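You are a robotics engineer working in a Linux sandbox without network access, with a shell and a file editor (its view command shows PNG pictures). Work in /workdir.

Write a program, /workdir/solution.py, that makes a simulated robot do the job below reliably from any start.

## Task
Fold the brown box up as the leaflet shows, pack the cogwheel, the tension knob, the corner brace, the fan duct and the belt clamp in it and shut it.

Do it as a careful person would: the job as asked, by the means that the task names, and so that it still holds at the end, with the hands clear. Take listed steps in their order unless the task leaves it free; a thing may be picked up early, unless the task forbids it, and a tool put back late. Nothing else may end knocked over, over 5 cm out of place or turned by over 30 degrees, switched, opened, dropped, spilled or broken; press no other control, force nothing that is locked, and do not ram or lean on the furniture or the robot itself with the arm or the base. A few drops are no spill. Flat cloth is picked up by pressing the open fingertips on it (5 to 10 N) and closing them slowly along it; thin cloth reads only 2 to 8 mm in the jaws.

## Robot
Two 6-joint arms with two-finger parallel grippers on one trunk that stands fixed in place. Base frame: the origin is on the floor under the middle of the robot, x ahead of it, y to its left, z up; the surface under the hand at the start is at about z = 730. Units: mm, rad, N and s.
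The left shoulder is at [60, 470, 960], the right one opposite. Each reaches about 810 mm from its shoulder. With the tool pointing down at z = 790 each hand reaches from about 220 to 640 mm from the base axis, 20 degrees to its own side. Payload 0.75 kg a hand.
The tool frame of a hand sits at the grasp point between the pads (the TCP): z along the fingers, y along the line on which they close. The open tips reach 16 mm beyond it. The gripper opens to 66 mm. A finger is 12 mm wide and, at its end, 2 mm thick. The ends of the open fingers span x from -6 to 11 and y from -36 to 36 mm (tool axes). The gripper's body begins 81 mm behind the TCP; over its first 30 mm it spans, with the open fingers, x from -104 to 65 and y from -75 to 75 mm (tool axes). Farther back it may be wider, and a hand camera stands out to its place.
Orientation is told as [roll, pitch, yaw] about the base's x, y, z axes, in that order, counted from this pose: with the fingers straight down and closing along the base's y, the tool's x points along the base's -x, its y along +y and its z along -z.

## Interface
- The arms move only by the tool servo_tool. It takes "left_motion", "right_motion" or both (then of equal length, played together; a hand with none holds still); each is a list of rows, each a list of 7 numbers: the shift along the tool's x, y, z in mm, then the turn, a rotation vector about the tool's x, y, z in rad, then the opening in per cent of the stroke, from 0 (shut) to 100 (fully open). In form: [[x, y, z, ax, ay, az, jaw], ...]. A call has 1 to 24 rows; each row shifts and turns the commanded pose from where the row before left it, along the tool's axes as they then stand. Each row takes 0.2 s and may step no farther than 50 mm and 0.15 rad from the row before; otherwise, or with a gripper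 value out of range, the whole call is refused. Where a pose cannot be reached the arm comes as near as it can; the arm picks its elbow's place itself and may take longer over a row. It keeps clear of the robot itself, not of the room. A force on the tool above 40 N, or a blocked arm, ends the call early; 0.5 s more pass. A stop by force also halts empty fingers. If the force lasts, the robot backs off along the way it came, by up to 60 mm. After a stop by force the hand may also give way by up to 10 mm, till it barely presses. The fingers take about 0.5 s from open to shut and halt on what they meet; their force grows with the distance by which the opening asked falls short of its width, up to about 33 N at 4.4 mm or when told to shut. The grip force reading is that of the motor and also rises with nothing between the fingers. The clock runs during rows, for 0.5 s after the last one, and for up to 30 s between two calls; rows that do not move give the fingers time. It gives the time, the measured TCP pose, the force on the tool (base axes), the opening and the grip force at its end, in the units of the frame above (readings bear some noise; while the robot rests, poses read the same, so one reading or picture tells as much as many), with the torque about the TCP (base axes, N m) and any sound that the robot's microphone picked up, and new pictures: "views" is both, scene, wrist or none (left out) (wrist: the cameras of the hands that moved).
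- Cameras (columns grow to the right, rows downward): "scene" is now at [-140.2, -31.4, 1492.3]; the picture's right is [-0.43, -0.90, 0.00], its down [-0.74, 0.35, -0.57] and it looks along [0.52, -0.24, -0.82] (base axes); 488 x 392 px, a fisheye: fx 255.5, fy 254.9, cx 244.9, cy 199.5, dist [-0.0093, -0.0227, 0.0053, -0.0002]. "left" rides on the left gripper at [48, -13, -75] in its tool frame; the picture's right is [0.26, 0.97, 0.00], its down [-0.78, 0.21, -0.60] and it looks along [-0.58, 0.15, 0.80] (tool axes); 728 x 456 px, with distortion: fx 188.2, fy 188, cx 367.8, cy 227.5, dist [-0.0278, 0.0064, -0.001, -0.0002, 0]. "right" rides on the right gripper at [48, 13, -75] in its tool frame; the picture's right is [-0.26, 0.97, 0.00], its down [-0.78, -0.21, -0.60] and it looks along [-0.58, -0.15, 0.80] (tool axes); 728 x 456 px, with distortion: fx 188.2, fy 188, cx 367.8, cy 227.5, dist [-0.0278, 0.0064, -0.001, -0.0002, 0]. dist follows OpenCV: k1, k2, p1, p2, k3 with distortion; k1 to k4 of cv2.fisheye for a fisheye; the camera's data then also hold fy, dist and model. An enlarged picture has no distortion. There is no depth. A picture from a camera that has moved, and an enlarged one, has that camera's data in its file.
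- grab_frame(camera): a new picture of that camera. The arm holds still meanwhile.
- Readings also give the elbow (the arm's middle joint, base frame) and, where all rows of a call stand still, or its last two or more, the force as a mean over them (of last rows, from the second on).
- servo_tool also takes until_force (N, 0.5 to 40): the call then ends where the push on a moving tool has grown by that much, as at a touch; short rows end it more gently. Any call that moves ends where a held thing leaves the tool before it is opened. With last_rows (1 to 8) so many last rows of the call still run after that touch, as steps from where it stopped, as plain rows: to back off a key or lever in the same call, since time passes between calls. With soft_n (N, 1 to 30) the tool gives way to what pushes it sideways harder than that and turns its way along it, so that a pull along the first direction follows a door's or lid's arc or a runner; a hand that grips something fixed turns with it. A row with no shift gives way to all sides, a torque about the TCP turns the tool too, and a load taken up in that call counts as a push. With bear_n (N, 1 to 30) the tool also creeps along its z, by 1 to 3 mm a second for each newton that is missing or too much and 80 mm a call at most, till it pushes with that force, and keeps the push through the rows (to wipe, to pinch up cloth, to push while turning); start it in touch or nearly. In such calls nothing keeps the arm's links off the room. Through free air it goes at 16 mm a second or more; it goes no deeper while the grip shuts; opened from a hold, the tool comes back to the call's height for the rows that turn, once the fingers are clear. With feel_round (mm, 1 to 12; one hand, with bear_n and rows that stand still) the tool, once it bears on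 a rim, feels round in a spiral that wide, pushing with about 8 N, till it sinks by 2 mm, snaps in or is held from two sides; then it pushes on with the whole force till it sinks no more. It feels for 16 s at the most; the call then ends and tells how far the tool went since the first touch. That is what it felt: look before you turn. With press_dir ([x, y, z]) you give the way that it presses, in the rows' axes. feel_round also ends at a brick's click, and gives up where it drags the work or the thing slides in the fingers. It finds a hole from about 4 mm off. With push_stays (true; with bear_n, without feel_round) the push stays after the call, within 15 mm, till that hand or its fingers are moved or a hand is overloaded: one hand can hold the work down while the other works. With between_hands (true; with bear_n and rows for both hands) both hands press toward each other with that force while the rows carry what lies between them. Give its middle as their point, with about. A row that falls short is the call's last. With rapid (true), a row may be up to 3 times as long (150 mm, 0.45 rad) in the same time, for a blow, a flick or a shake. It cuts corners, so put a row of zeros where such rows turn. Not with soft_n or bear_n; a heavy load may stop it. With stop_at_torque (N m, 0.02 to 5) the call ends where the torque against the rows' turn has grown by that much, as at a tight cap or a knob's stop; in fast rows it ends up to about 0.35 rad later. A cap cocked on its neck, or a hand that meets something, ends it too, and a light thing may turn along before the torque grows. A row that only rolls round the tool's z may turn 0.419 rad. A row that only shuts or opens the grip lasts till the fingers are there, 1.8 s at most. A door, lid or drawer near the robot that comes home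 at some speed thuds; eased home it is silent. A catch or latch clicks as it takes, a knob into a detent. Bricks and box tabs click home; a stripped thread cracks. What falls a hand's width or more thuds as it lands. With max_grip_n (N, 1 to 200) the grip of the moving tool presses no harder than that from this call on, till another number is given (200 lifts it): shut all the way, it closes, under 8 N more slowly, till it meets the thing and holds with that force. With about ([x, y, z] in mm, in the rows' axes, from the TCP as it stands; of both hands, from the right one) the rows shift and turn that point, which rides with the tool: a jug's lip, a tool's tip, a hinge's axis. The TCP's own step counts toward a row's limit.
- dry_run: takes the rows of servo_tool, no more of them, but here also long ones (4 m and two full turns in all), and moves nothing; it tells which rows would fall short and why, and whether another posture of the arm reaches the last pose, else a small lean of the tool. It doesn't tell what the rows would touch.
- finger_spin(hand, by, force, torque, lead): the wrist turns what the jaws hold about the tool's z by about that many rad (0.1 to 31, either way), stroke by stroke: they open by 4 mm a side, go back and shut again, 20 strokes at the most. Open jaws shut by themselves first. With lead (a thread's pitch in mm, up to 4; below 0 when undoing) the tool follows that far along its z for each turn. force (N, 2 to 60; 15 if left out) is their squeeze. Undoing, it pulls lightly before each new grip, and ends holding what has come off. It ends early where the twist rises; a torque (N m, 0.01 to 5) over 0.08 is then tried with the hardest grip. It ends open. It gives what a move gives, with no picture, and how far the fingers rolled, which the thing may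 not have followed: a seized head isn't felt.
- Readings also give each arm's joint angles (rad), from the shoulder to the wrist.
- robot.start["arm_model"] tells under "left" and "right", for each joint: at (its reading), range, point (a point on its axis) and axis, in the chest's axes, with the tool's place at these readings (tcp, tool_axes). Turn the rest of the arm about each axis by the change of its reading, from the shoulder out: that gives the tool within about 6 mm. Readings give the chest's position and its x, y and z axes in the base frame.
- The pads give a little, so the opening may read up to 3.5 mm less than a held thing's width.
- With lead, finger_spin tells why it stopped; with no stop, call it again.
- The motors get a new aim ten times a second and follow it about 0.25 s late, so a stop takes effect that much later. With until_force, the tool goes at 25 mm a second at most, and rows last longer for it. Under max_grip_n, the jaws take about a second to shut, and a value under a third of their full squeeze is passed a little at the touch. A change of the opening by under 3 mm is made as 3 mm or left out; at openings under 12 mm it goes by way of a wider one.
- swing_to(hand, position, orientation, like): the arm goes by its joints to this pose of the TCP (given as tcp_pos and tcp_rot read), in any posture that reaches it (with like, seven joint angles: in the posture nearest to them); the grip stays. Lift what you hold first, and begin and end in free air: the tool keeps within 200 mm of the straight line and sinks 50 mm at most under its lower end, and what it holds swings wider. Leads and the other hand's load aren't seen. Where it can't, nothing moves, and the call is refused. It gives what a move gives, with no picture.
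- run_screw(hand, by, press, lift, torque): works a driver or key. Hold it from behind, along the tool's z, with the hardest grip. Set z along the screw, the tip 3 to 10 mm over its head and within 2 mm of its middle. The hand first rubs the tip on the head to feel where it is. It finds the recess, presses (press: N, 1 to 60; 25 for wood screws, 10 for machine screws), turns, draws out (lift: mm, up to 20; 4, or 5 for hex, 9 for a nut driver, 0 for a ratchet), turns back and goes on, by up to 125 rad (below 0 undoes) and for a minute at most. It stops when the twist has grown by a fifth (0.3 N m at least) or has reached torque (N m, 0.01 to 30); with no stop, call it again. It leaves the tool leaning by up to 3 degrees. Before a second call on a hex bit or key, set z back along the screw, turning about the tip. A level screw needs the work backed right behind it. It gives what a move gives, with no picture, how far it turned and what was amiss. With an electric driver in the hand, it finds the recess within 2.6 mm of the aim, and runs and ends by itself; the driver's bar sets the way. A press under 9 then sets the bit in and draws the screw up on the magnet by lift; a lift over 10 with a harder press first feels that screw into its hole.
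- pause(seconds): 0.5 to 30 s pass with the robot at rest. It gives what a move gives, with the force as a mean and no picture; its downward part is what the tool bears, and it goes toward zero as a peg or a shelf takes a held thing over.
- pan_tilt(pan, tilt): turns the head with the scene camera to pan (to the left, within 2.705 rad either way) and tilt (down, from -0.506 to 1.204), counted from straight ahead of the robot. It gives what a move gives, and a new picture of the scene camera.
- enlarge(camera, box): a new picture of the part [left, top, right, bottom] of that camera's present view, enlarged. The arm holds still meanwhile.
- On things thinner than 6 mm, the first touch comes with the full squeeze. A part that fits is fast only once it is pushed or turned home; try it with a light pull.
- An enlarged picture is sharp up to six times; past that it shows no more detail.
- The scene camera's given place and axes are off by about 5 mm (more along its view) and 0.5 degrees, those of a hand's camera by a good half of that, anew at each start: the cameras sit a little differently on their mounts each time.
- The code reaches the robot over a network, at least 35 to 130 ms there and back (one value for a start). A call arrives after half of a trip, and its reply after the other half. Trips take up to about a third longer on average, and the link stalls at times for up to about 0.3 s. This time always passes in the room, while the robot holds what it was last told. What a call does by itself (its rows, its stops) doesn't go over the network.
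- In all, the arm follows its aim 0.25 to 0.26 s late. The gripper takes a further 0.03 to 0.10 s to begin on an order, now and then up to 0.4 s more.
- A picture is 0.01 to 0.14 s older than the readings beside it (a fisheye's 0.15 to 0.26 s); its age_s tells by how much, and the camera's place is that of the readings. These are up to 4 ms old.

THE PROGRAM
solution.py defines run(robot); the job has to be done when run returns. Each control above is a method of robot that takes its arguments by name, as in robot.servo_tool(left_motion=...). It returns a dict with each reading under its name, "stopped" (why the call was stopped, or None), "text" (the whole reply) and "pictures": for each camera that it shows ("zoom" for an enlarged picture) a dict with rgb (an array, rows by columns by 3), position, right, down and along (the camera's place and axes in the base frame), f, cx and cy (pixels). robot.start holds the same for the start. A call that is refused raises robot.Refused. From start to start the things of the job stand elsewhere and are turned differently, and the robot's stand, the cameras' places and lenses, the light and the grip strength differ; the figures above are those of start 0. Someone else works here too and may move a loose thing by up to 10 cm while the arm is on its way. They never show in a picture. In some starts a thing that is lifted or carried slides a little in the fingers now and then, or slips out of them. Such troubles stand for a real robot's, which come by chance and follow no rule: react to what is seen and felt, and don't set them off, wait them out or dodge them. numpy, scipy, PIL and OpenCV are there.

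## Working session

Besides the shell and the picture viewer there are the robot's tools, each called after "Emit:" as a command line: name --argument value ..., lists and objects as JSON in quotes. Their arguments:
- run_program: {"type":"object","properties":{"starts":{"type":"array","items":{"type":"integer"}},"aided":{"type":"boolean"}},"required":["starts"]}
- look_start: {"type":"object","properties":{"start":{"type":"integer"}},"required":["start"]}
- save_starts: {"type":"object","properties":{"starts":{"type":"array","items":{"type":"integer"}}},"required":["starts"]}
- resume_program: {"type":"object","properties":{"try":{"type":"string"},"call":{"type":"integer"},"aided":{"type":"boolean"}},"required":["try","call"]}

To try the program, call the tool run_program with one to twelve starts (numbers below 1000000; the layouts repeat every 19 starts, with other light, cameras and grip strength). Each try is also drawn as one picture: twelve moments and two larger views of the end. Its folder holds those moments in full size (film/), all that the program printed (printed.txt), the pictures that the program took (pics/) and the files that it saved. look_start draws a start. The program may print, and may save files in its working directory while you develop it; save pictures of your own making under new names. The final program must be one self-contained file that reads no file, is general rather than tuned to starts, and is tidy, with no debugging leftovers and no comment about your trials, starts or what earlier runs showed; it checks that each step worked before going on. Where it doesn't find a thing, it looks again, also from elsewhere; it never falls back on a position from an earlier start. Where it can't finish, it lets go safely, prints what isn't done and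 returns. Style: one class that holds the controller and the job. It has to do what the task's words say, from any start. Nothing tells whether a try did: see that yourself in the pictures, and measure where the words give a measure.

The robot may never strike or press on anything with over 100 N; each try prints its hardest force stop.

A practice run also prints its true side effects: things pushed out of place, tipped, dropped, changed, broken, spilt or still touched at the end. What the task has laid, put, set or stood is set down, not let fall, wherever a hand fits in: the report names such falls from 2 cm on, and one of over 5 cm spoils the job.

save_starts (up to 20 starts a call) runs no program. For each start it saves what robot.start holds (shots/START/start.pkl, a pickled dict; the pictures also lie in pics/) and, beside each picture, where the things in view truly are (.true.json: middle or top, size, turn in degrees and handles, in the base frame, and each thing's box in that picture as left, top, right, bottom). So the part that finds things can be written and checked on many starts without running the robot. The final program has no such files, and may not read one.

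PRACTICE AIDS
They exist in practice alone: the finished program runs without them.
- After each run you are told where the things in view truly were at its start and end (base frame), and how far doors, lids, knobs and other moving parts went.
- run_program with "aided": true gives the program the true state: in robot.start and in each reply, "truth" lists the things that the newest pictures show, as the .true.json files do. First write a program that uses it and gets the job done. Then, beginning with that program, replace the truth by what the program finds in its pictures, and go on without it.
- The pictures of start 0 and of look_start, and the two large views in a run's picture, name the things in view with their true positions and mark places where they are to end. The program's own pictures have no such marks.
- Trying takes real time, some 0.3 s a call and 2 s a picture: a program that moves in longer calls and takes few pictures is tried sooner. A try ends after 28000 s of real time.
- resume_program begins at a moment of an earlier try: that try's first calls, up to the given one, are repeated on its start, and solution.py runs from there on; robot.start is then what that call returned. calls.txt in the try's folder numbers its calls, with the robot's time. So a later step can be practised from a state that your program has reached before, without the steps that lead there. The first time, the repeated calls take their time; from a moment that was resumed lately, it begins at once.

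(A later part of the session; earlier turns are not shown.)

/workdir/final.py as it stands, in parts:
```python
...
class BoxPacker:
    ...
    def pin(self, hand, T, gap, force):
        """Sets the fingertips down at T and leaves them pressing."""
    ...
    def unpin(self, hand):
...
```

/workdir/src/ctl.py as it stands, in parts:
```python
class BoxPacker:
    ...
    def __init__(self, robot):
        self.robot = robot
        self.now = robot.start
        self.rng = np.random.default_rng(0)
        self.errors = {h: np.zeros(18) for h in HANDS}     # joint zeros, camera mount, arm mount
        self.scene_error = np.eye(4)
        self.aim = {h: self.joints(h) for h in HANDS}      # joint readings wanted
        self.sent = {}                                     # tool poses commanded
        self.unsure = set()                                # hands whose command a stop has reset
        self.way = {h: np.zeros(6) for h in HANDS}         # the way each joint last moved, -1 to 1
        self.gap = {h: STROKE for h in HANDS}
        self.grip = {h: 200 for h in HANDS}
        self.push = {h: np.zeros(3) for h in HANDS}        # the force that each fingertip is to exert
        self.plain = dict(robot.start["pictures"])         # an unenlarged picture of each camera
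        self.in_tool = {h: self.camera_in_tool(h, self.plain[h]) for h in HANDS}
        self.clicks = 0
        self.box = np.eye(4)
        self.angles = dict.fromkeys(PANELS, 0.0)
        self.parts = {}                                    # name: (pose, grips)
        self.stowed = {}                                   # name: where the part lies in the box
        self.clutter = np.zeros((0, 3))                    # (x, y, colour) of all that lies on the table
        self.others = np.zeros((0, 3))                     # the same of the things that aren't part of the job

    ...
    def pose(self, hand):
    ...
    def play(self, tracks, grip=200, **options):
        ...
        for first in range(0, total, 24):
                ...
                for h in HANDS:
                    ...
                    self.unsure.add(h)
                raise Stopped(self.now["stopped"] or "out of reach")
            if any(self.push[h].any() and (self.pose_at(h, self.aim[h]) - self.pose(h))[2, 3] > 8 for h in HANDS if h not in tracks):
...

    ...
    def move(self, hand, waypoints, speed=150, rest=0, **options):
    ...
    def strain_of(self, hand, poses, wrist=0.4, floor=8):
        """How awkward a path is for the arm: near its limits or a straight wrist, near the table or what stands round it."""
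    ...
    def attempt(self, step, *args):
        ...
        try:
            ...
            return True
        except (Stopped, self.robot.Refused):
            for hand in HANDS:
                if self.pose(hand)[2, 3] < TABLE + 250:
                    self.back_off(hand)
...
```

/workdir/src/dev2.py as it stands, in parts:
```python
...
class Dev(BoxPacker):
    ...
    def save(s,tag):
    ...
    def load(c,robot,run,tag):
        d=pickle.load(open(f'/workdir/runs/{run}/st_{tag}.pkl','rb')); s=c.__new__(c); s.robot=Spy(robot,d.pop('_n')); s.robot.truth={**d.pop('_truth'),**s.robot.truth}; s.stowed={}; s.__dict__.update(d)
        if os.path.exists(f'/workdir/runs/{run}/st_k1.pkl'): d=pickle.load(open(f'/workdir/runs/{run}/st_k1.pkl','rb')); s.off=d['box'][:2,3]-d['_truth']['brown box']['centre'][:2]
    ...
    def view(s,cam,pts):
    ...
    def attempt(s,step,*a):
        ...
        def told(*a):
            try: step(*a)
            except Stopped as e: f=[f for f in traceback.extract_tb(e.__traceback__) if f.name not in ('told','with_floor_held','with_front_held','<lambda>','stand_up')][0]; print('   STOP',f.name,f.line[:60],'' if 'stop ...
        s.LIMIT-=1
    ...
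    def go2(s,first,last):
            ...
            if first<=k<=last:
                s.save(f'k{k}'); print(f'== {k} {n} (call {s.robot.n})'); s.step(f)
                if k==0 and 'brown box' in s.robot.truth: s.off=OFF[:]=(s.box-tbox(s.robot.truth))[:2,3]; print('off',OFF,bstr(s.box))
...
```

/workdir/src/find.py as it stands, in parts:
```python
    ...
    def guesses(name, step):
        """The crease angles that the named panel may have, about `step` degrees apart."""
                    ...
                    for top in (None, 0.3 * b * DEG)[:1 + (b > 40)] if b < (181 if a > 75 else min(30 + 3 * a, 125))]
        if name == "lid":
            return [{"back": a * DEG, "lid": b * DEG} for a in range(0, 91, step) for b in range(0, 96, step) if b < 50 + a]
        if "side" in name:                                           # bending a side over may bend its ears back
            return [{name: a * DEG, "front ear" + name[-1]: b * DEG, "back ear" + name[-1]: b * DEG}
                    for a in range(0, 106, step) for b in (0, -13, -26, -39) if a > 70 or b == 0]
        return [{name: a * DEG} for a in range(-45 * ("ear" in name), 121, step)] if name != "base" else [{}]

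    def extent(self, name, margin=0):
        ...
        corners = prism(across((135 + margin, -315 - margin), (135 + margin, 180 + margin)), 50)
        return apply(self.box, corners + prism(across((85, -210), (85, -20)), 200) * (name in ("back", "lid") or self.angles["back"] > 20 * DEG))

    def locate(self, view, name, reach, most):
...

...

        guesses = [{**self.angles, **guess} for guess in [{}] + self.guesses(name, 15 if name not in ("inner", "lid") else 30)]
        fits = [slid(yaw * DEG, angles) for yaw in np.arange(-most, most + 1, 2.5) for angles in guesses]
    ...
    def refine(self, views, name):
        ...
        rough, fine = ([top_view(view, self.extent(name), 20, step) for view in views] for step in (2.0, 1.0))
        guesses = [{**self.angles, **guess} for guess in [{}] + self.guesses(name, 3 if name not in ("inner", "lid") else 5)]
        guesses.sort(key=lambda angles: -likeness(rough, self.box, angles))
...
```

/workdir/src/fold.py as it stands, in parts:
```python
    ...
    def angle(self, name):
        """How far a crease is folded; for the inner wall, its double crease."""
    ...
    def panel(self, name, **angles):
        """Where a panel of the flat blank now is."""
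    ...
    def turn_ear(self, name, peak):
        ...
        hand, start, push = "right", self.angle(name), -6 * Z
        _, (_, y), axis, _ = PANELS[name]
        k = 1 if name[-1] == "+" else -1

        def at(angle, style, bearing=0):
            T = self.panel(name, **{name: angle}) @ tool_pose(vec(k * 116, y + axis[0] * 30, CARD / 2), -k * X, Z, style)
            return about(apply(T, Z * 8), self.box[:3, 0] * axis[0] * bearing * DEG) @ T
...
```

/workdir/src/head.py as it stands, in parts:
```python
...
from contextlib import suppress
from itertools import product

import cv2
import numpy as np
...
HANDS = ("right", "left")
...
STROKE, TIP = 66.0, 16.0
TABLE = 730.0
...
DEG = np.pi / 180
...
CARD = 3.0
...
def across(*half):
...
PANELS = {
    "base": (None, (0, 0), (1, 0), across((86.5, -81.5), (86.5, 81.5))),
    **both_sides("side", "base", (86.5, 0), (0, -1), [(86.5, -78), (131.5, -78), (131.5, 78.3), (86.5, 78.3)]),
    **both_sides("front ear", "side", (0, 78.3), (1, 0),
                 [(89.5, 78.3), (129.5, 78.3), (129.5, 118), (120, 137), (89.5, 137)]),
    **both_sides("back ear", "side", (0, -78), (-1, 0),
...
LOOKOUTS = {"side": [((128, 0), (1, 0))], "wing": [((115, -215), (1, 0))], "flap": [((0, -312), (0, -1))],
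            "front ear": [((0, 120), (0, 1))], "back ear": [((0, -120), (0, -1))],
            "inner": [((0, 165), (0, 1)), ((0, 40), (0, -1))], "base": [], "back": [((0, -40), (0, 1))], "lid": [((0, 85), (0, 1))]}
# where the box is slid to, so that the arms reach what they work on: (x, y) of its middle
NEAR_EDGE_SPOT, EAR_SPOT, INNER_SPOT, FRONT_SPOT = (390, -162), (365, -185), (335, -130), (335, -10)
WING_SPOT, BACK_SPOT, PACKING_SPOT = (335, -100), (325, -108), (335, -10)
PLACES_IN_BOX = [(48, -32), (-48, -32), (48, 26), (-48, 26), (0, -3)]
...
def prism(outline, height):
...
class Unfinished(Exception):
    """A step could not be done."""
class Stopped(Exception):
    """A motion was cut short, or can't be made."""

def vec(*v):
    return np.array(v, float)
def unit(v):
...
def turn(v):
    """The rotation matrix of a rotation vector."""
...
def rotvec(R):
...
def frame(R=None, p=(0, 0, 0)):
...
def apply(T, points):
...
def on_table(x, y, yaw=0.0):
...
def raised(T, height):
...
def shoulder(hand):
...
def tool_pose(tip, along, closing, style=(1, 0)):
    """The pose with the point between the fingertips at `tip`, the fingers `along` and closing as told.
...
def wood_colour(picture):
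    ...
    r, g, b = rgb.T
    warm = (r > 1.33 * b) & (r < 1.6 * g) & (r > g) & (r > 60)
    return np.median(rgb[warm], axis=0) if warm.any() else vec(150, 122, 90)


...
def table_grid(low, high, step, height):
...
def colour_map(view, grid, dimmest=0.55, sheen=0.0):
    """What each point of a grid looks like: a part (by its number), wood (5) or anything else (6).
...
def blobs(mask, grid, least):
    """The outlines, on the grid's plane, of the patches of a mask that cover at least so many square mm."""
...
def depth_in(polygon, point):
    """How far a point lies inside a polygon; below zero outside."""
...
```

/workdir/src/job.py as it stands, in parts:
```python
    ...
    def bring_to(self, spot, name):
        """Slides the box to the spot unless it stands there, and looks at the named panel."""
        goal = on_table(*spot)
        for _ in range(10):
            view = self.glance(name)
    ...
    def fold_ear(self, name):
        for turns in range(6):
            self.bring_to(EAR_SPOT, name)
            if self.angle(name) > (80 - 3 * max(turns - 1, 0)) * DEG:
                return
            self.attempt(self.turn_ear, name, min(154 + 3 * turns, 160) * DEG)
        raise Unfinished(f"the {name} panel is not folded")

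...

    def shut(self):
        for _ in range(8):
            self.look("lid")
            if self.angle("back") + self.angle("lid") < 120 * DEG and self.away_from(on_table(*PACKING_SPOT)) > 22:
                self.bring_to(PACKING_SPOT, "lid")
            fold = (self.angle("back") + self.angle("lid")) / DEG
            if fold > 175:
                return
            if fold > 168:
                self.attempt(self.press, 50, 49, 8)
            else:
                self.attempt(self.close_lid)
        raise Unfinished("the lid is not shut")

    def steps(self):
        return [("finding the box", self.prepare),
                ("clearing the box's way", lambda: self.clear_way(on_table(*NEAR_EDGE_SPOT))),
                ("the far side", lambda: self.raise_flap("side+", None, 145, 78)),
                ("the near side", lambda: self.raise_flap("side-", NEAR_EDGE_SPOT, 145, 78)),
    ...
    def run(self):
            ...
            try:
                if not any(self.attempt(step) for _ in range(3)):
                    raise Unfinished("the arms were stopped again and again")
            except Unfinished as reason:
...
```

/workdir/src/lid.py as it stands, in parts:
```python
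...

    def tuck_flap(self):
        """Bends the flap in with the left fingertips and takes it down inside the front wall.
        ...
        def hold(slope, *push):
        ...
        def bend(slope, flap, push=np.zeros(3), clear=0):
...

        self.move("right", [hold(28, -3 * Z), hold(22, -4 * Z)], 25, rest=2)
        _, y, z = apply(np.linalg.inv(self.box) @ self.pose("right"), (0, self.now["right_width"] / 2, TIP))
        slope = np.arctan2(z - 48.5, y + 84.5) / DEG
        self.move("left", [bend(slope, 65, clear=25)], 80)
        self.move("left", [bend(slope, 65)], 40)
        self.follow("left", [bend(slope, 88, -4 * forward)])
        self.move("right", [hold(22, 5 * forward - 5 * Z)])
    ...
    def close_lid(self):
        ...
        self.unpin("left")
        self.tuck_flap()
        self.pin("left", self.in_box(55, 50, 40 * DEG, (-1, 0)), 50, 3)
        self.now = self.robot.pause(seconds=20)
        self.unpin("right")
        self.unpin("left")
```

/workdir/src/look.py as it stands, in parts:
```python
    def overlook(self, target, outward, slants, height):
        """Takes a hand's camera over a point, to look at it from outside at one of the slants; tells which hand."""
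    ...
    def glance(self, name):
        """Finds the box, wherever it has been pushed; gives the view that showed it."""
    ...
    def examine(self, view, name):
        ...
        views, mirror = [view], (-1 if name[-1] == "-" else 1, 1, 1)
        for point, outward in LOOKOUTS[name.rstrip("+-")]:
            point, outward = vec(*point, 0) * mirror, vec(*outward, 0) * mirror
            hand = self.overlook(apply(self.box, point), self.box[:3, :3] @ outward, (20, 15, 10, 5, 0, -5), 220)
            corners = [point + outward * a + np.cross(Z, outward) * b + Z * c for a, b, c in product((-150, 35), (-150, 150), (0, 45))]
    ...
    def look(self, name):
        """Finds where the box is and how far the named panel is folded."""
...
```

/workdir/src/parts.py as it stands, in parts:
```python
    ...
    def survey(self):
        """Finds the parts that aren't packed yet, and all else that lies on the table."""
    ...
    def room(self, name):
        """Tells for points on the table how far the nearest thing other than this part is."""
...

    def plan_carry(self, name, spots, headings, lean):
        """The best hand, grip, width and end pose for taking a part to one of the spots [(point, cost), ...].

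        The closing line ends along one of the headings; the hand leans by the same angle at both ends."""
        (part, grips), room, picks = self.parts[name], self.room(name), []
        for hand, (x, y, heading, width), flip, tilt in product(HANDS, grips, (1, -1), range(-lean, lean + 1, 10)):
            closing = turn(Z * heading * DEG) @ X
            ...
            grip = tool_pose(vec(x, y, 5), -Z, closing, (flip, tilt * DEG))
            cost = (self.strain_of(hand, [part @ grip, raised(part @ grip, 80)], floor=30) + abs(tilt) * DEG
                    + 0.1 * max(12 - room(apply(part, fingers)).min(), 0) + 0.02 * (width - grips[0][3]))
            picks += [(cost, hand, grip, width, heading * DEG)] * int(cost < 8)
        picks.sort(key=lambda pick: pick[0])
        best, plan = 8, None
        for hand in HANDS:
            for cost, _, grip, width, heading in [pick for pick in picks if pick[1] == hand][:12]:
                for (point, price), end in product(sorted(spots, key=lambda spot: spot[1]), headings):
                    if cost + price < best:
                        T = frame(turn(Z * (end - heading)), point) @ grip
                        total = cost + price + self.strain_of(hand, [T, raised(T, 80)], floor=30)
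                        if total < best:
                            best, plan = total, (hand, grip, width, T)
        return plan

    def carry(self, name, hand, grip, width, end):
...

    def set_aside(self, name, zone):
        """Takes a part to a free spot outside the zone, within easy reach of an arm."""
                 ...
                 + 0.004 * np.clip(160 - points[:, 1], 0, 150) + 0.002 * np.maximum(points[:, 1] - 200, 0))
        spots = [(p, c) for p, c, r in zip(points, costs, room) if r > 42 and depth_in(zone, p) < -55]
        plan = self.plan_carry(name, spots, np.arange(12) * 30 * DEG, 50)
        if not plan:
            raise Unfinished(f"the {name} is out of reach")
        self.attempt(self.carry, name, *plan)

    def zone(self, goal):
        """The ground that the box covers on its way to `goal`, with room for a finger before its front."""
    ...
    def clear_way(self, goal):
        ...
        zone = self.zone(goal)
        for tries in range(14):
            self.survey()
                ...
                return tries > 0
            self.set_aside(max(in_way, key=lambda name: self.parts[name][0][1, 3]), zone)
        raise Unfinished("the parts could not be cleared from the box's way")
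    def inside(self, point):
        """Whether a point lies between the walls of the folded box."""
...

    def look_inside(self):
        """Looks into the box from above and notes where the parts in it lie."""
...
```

```bash
cd /workdir; python3 - <<'E'
def sub(p,a,b):
    t=open(p).read(); assert t.count(a)==1,(p,a,t.count(a)); open(p,'w').write(t.replace(a,b))
sub('src/head.py','''    warm = (r > 1.33 * b) & (r < 1.6 * g) & (r > g) & (r > 60)
    return np.median(rgb[warm], axis=0) if warm.any() else vec(150, 122, 90)
''','''    warm = (r > 1.15 * b) & (r < 1.6 * g) & (r > g) & (r > 60)
    if not warm.any():
        return vec(150, 122, 90)
    warm &= r > min(0.8 * np.percentile(r[warm] / (b[warm] + 1), 85), 1.4) * b       # warm light makes grey look brown
    return np.median(rgb[warm], axis=0)
''')
# leeway
sub('src/ctl.py','''raise Stopped(self.now["stopped"] or "out of reach")''','''raise Stopped(self.now["stopped"] or self.now["text"])''')
sub('src/ctl.py','''        except (Stopped, self.robot.Refused):
            for hand in HANDS:
''','''        except (Stopped, self.robot.Refused) as reason:
            cramped, far = "robot's body" in str(reason), "does not reach" in str(reason)
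            self.leeway = np.clip(self.leeway + 20 * (cramped - far), -20, 40)
            for hand in HANDS:
''')
sub('src/ctl.py','''        self.angles = dict.fromkeys(PANELS, 0.0)
''','''        self.angles = dict.fromkeys(PANELS, 0.0)
        self.leeway = 0                                    # how much farther out than usual the box has to stand
''')
sub('src/ctl.py','''        self.clutter = np''','''        self.missed = []                                   # tool poses at which a part could not be picked up
        self.clutter = np''')
sub('src/job.py','''        goal = on_table(*spot)
''','''        goal = on_table(spot[0] + self.leeway, spot[1])
''')
sub('src/job.py','''            try:
                if not any(''','''            self.leeway = 0
            try:
                if not any(''')
sub('src/dev2.py',"s.save(f'k{k}'); print","s.leeway=0; s.save(f'k{k}'); print")
sub('src/dev2.py',"s.stowed={}; s.__dict__","s.stowed={}; s.leeway=0; s.missed=[]; s.__dict__")
sub('src/dev2.py',"'' if 'stopped' in str(e) else e)","'' if 'stopped' in str(e) or len(str(e))>90 else e)")
# ears
sub('src/fold.py','''        _, (_, y), axis, _ = PANELS[name]
        k = 1 if name[-1] == "+" else -1
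''','''        side, (_, y), axis, _ = PANELS[name]
        k = 1 if name[-1] == "+" else -1
        upright = self.angle(side) + np.clip(86 * DEG - self.angle(side), 0, 7 * DEG)
''')
sub('src/fold.py','self.panel(name, **{name: angle}) @ tool_pose(vec(k * 116','self.panel(name, **{side: upright, name: angle}) @ tool_pose(vec(k * 116')
sub('src/job.py','''        for turns in range(6):
            self.bring_to(EAR_SPOT, name)
            if self.angle(name) > (80 - 3 * max(turns - 1, 0)) * DEG:
                return
            self.attempt(self.turn_ear, name, min(154 + 3 * turns, 160) * DEG)
''','''        turns = 0
        for _ in range(10):
            self.bring_to(EAR_SPOT, name)
            if self.angle(name) > (80 - 3 * np.clip(turns - 1, 0, 4)) * DEG:
                return
            turns += self.attempt(self.turn_ear, name, min(154 + 3 * turns, 160) * DEG)
''')
# parts
sub('src/parts.py','''        (part, grips), room, picks = self.parts[name], self.room(name), []
''','''        (part, grips), room, picks = self.parts[name], self.room(name), {}
''')
sub('src/parts.py','''            cost = (self.strain_of(hand, [part @ grip, raised(part @ grip, 80)], floor=30) + abs(tilt) * DEG
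                    + 0.1 * max(12 - room(apply(part, fingers)).min(), 0) + 0.02 * (width - grips[0][3]))
            picks += [(cost, hand, grip, width, heading * DEG)] * int(cost < 8)
        picks.sort(key=lambda pick: pick[0])
        best, plan = 8, None
        for hand in HANDS:
            for cost, _, grip, width, heading in [pick for pick in picks if pick[1] == hand][:12]:
                for (point, price), end in product(sorted(spots, key=lambda spot: spot[1]), headings):
                    if cost + price < best:
                        T = frame(turn(Z * (end - heading)), point) @ grip
                        total = cost + price + self.strain_of(hand, [T, raised(T, 80)], floor=30)
                        if total < best:
                            best, plan = total, (hand, grip, width, T)
        return plan
''','''            T = part @ grip
            farther = frame(p=12 * unit(T[:3, 3] - shoulder(hand))) @ T
            cost = (self.strain_of(hand, [farther, T, raised(T, 80)], floor=30) + abs(tilt) * DEG
                    + 0.1 * max(12 - room(apply(part, fingers)).min(), 0) + 0.02 * (width - grips[0][3])
                    + 2 * sum(np.linalg.norm(rotvec(T[:3, :3].T @ miss[:3, :3])) < 25 * DEG for miss in self.misses(name)))
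            picks.setdefault((hand, abs(tilt)), []).append((cost, hand, grip, width, heading * DEG))
        picks = sorted((pick for group in picks.values() for pick in sorted(group, key=first)[:4]), key=first)
        best, plan = 8, None
        for (cost, hand, grip, width, heading), (price, point), end in product(picks, sorted(spots, key=first), headings):
            if cost + price < best:
                T = frame(turn(Z * (end - heading)), point) @ grip
                total = cost + price + self.strain_of(hand, [T, raised(T, 80)], floor=30)
                if total < best:
                    best, plan = total, (hand, grip, width, T)
        return plan
''')
sub('src/parts.py','[(point, cost), ...]','[(cost, point), ...]')
sub('src/parts.py','''    def plan_carry(self''','''    def misses(self, name):
        """The tool poses at which picking up has failed where this part lies."""
        return [T for T in self.missed if np.linalg.norm((T - self.parts[name][0])[:2, 3]) < 35]

    def plan_carry(self''')
sub('src/parts.py','''    def set_aside(self''','''    def fetch(self, name, hand, grip, width, end):
        if not self.attempt(self.carry, name, hand, grip, width, end):
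            self.missed.append(self.parts[name][0] @ grip)

    def set_aside(self''')
sub('src/parts.py','''        spots = [(p, c) for p, c, r in zip(points, costs, room) if r > 42 and depth_in(zone, p) < -55]
        plan = self.plan_carry(name, spots, np.arange(12) * 30 * DEG, 50)
        if not plan:
            raise Unfinished(f"the {name} is out of reach")
        self.attempt(self.carry, name, *plan)
''','''        spots = [(c, p) for p, c, r in zip(points, costs, room) if r > 42 and depth_in(zone, p) < -55]
        plan = self.plan_carry(name, spots, np.arange(12) * 30 * DEG, 50)
        if not plan:
            raise Unfinished(f"the {name} is out of reach")
        self.fetch(name, *plan)
''')
sub('src/parts.py','''        for tries in range(14):''','''        for tries in range(18):''')
sub('src/parts.py','''max(in_way, key=lambda name: self.parts[name][0][1, 3])''','''min(in_way, key=lambda name: (len(self.misses(name)), -self.parts[name][0][1, 3]))''')
t=open('src/parts.py').read(); i=t.index('    def look_inside(self):')
t=t[:i]+'''    def seen_inside(self, view):
        """Where the parts lie that a view shows in the box."""
        grid = table_grid(self.box[:2, 3] - 130, self.box[:2, 3] + 130, 1.0, 15)
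        colours = colour_map(view, grid, sheen=0.5)
        centres = [(name, vec(*cv2.minAreaRect(np.float32(outline))[0], TABLE))
                   for number, name in enumerate(PARTS) for outline in blobs(colours == number, grid, 200)]
        return {name: centre for name, centre in centres if self.inside(centre)}

    def look_inside(self):
        """Looks into the box from above and notes where the parts in it lie."""
        hand = self.overlook(self.box[:3, 3] - 78 * self.box[:3, 1], -self.box[:3, 1], (-10,), 300)
        self.stowed = self.seen_inside(self.view(hand, apply(self.box, prism(across((90, -85), (90, 85)), 48))))

    def pack(self):
        for _ in range(24):
            self.leeway = 0
            self.bring_to(PACKING_SPOT, "base")
            self.look_inside()
            if len(self.stowed) < len(PARTS):
                self.survey()
                self.stowed.update({name: pose[:3, 3] for name, (pose, _) in self.parts.items() if self.inside(pose[:3, 3])})
            missing = [name for name in PARTS if name not in self.stowed]
            if not missing:
                return
            loose = [name for name in missing if name in self.parts]
            if not loose:
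                continue
            name = min(loose, key=lambda name: (len(self.misses(name)), self.parts[name][0][1, 3]))
            places = [apply(self.box, (x, y, CARD + 0.5)) for x, y in PLACES_IN_BOX]
            spots = [(0.02 * k + 0.1 * sum(max(46 - np.linalg.norm((p - q)[:2]), 0) for q in self.stowed.values()), p)
                     for k, p in enumerate(places)]
            yaw = rotvec(self.box[:3, :3])[2]
            plan = len(self.misses(name)) % 3 < 2 and self.plan_carry(name, spots, (yaw + np.pi / 2, yaw - np.pi / 2), 20)
            if plan:
                self.fetch(name, *plan)
            else:
                self.set_aside(name, self.zone(self.box))            # to where it is easier to reach
        raise Unfinished(f"the box lacks the {', the '.join(missing)}")
'''
open('src/parts.py','w').write(t)
sub('src/head.py','from itertools import product\n','from itertools import product\nfrom operator import itemgetter\n')
sub('src/head.py','def vec(*v):','first = itemgetter(0)\n\n\ndef vec(*v):')
# lid
sub('src/find.py','''        if name == "lid":
            return [{"back": a * DEG, "lid": b * DEG} for a in range(0, 91, step) for b in range(0, 96, step) if b < 50 + a]
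''','''        if name == "lid":
            return [{"back": a * DEG, "lid": b * DEG} for a in range(0, 91, step) for b in range(0, 96, step) if b < 50 + a]
        if name == "open lid":                                       # a flap that has missed the box is bent back
            return [{"back": a * DEG, "lid": b * DEG, "flap": c * DEG} for a in range(0, 91, step) for b in range(0, 76, step)
                    for c in (70, 45, 20) if b < min(50 + a, 140 - a) and (c == 70 or a + b > 75)]
''')
sub('src/find.py','''(name in ("back", "lid") or self.angles["back"] > 20 * DEG)''','''(name == "back" or self.angles["back"] > 20 * DEG)''')
sub('src/find.py','''self.guesses(name, 15 if name not in ("inner", "lid") else 30)]''','''self.guesses(name, {"inner": 30, "lid": 30}.get(name, 15))]''')
sub('src/find.py','''self.guesses(name, 3 if name not in ("inner", "lid") else 5)]''','''self.guesses(name, 5 if name in ("inner", "lid", "open lid") else 3)]''')
sub('src/head.py''',''', "back": [((0, -40), (0, 1))], "lid": [((0, 85), (0, 1))]}''',''', "back": [((0, -40), (0, 1))],
            "open lid": [((0, 85), (0, 1))], "lid": [((0, 85), (0, 1))]}''')
sub('src/look.py','''        for point, outward in LOOKOUTS[name.rstrip("+-")]:
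''','''        height = max(self.outline(self.box)[:, 2].max() - TABLE + 130, 220)
        for point, outward in LOOKOUTS[name.rstrip("+-")]:
''')
sub('src/look.py','(20, 15, 10, 5, 0, -5), 220)','(20, 15, 10, 5, 0, -5), height)')
t=open('src/job.py').read(); i=t.index('    def shut(self):'); j=t.index('    def steps(self):')
t=t[:i]+'''    def shut(self):
        """Shuts the lid, till it hides the parts and lies level."""
        for _ in range(10):
            if len(self.seen_inside(self.glance("lid"))) > 1:
                self.angles["lid"] = min(self.angles["lid"], 130 * DEG - self.angles["back"])
                self.bring_to(PACKING_SPOT, "open lid")
            else:
                self.look("lid")
            fold = (self.angle("back") + self.angle("lid")) / DEG
            if fold > 175:
                return
            if fold > 168:
                self.attempt(self.press, 50, 49, 8)
            else:
                self.attempt(self.close_lid)
        raise Unfinished("the lid is not shut")

'''+t[j:]
open('src/job.py','w').write(t)
sub('src/lid.py','''        self.move("right", [hold(28, -3 * Z), hold(22, -4 * Z)], 25, rest=2)
        _, y, z = apply(np.linalg.inv(self.box) @ self.pose("right"), (0, self.now["right_width"] / 2, TIP))
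        slope = np.arctan2(z - 48.5, y + 84.5) / DEG
        self.move("left", [bend(slope, 65, clear=25)], 80)
        self.move("left", [bend(slope, 65)], 40)
''','''        self.move("right", [hold(28, -3 * Z), hold(22, -4 * Z)], 25, rest=2)
        slope, flap = self.lid_slope(), min(self.angle("flap") / DEG, 65)
        self.move("left", [bend(slope, flap, clear=25)], 80)
        self.move("left", [bend(slope, flap), bend(slope, 65)], 40)
''')
sub('src/lid.py','''    def tuck_flap(self):''','''    def lid_slope(self):
        """By how many degrees the lid under the right fingertip is still open."""
        _, y, z = apply(np.linalg.inv(self.box) @ self.pose("right"), (0, self.now["right_width"] / 2, TIP))
        return np.arctan2(z - 48.5, y + 84.5) / DEG

    def tuck_flap(self):''')
sub('src/lid.py','''        self.tuck_flap()
        self.pin(''','''        self.tuck_flap()
        if self.lid_slope() > 10:                                    # the flap or a wing stands on a wall
            self.unpin("right")
            return
        self.pin(''')
E
grep -n "key=lambda \w*: \w*\[0\]" src/{head,match,ctl,see,look,find,parts,fold,roll,lid,job}.py | cut -c1-170; grep -n "\bfirst\b" src/{head,match,ctl,see,look,find,parts,fold,roll,lid,job}.py | cut -c1-140
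```

```text
src/match.py:51:    for _, spots, darkness in sorted(faces, key=lambda face: face[0]):
src/look.py:9:        cost, hand, T = min(options, key=lambda option: option[0])
src/look.py:29:                    fit = max(fit, self.locate(view, name, 130, 50), key=lambda fit: fit[0])
src/find.py:39:                             key=lambda fit: fit[0])
src/find.py:48:        _, box, angles = max((self.polish(fine, self.box, angles, named, (2, 1)) for angles in guesses[:3]), key=lambda fit: fit[0])
src/parts.py:11:            return min(fits, key=lambda f: f[0])[1], PARTS[name][2]
src/head.py:119:first = itemgetter(0)
src/head.py:236:    """The three creases of the front; unless told, the first crease takes the most of a fold over the wall's top."""
src/match.py:30:    """The contrasts that the box would show in a top view: soft shadows first, then its faces from the lowest up."""
src/ctl.py:101:        for first in range(0, total, 24):
src/ctl.py:102:            self.now = self.robot.servo_tool(**{h + "_motion": r[first:first + 24] for h, r in rows.items()}, **options)
src/ctl.py:198:        """Lets go of whatever the fingers hold and draws them out; if that fails, first away from the other hand."""
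src/parts.py:69:        picks = sorted((pick for group in picks.values() for pick in sorted(group, key=first)[:4]), key=first)
src/parts.py:71:        for (cost, hand, grip, width, heading), (price, point), end in product(picks, sorted(spots, key=first), headings):
src/roll.py:101:        The fingertip bears close to the double crease, so that the first crease folds even if it is the stiffer one."""
src/roll.py:135:        first, gap, _ = at(start - 16 * DEG, fold)
src/roll.py:136:        self.travel("left", frame(p=15 * self.box[:3, 1] + 45 * Z) @ first, gap)
src/roll.py:137:        self.move("left", [(first, gap)], 80)
```

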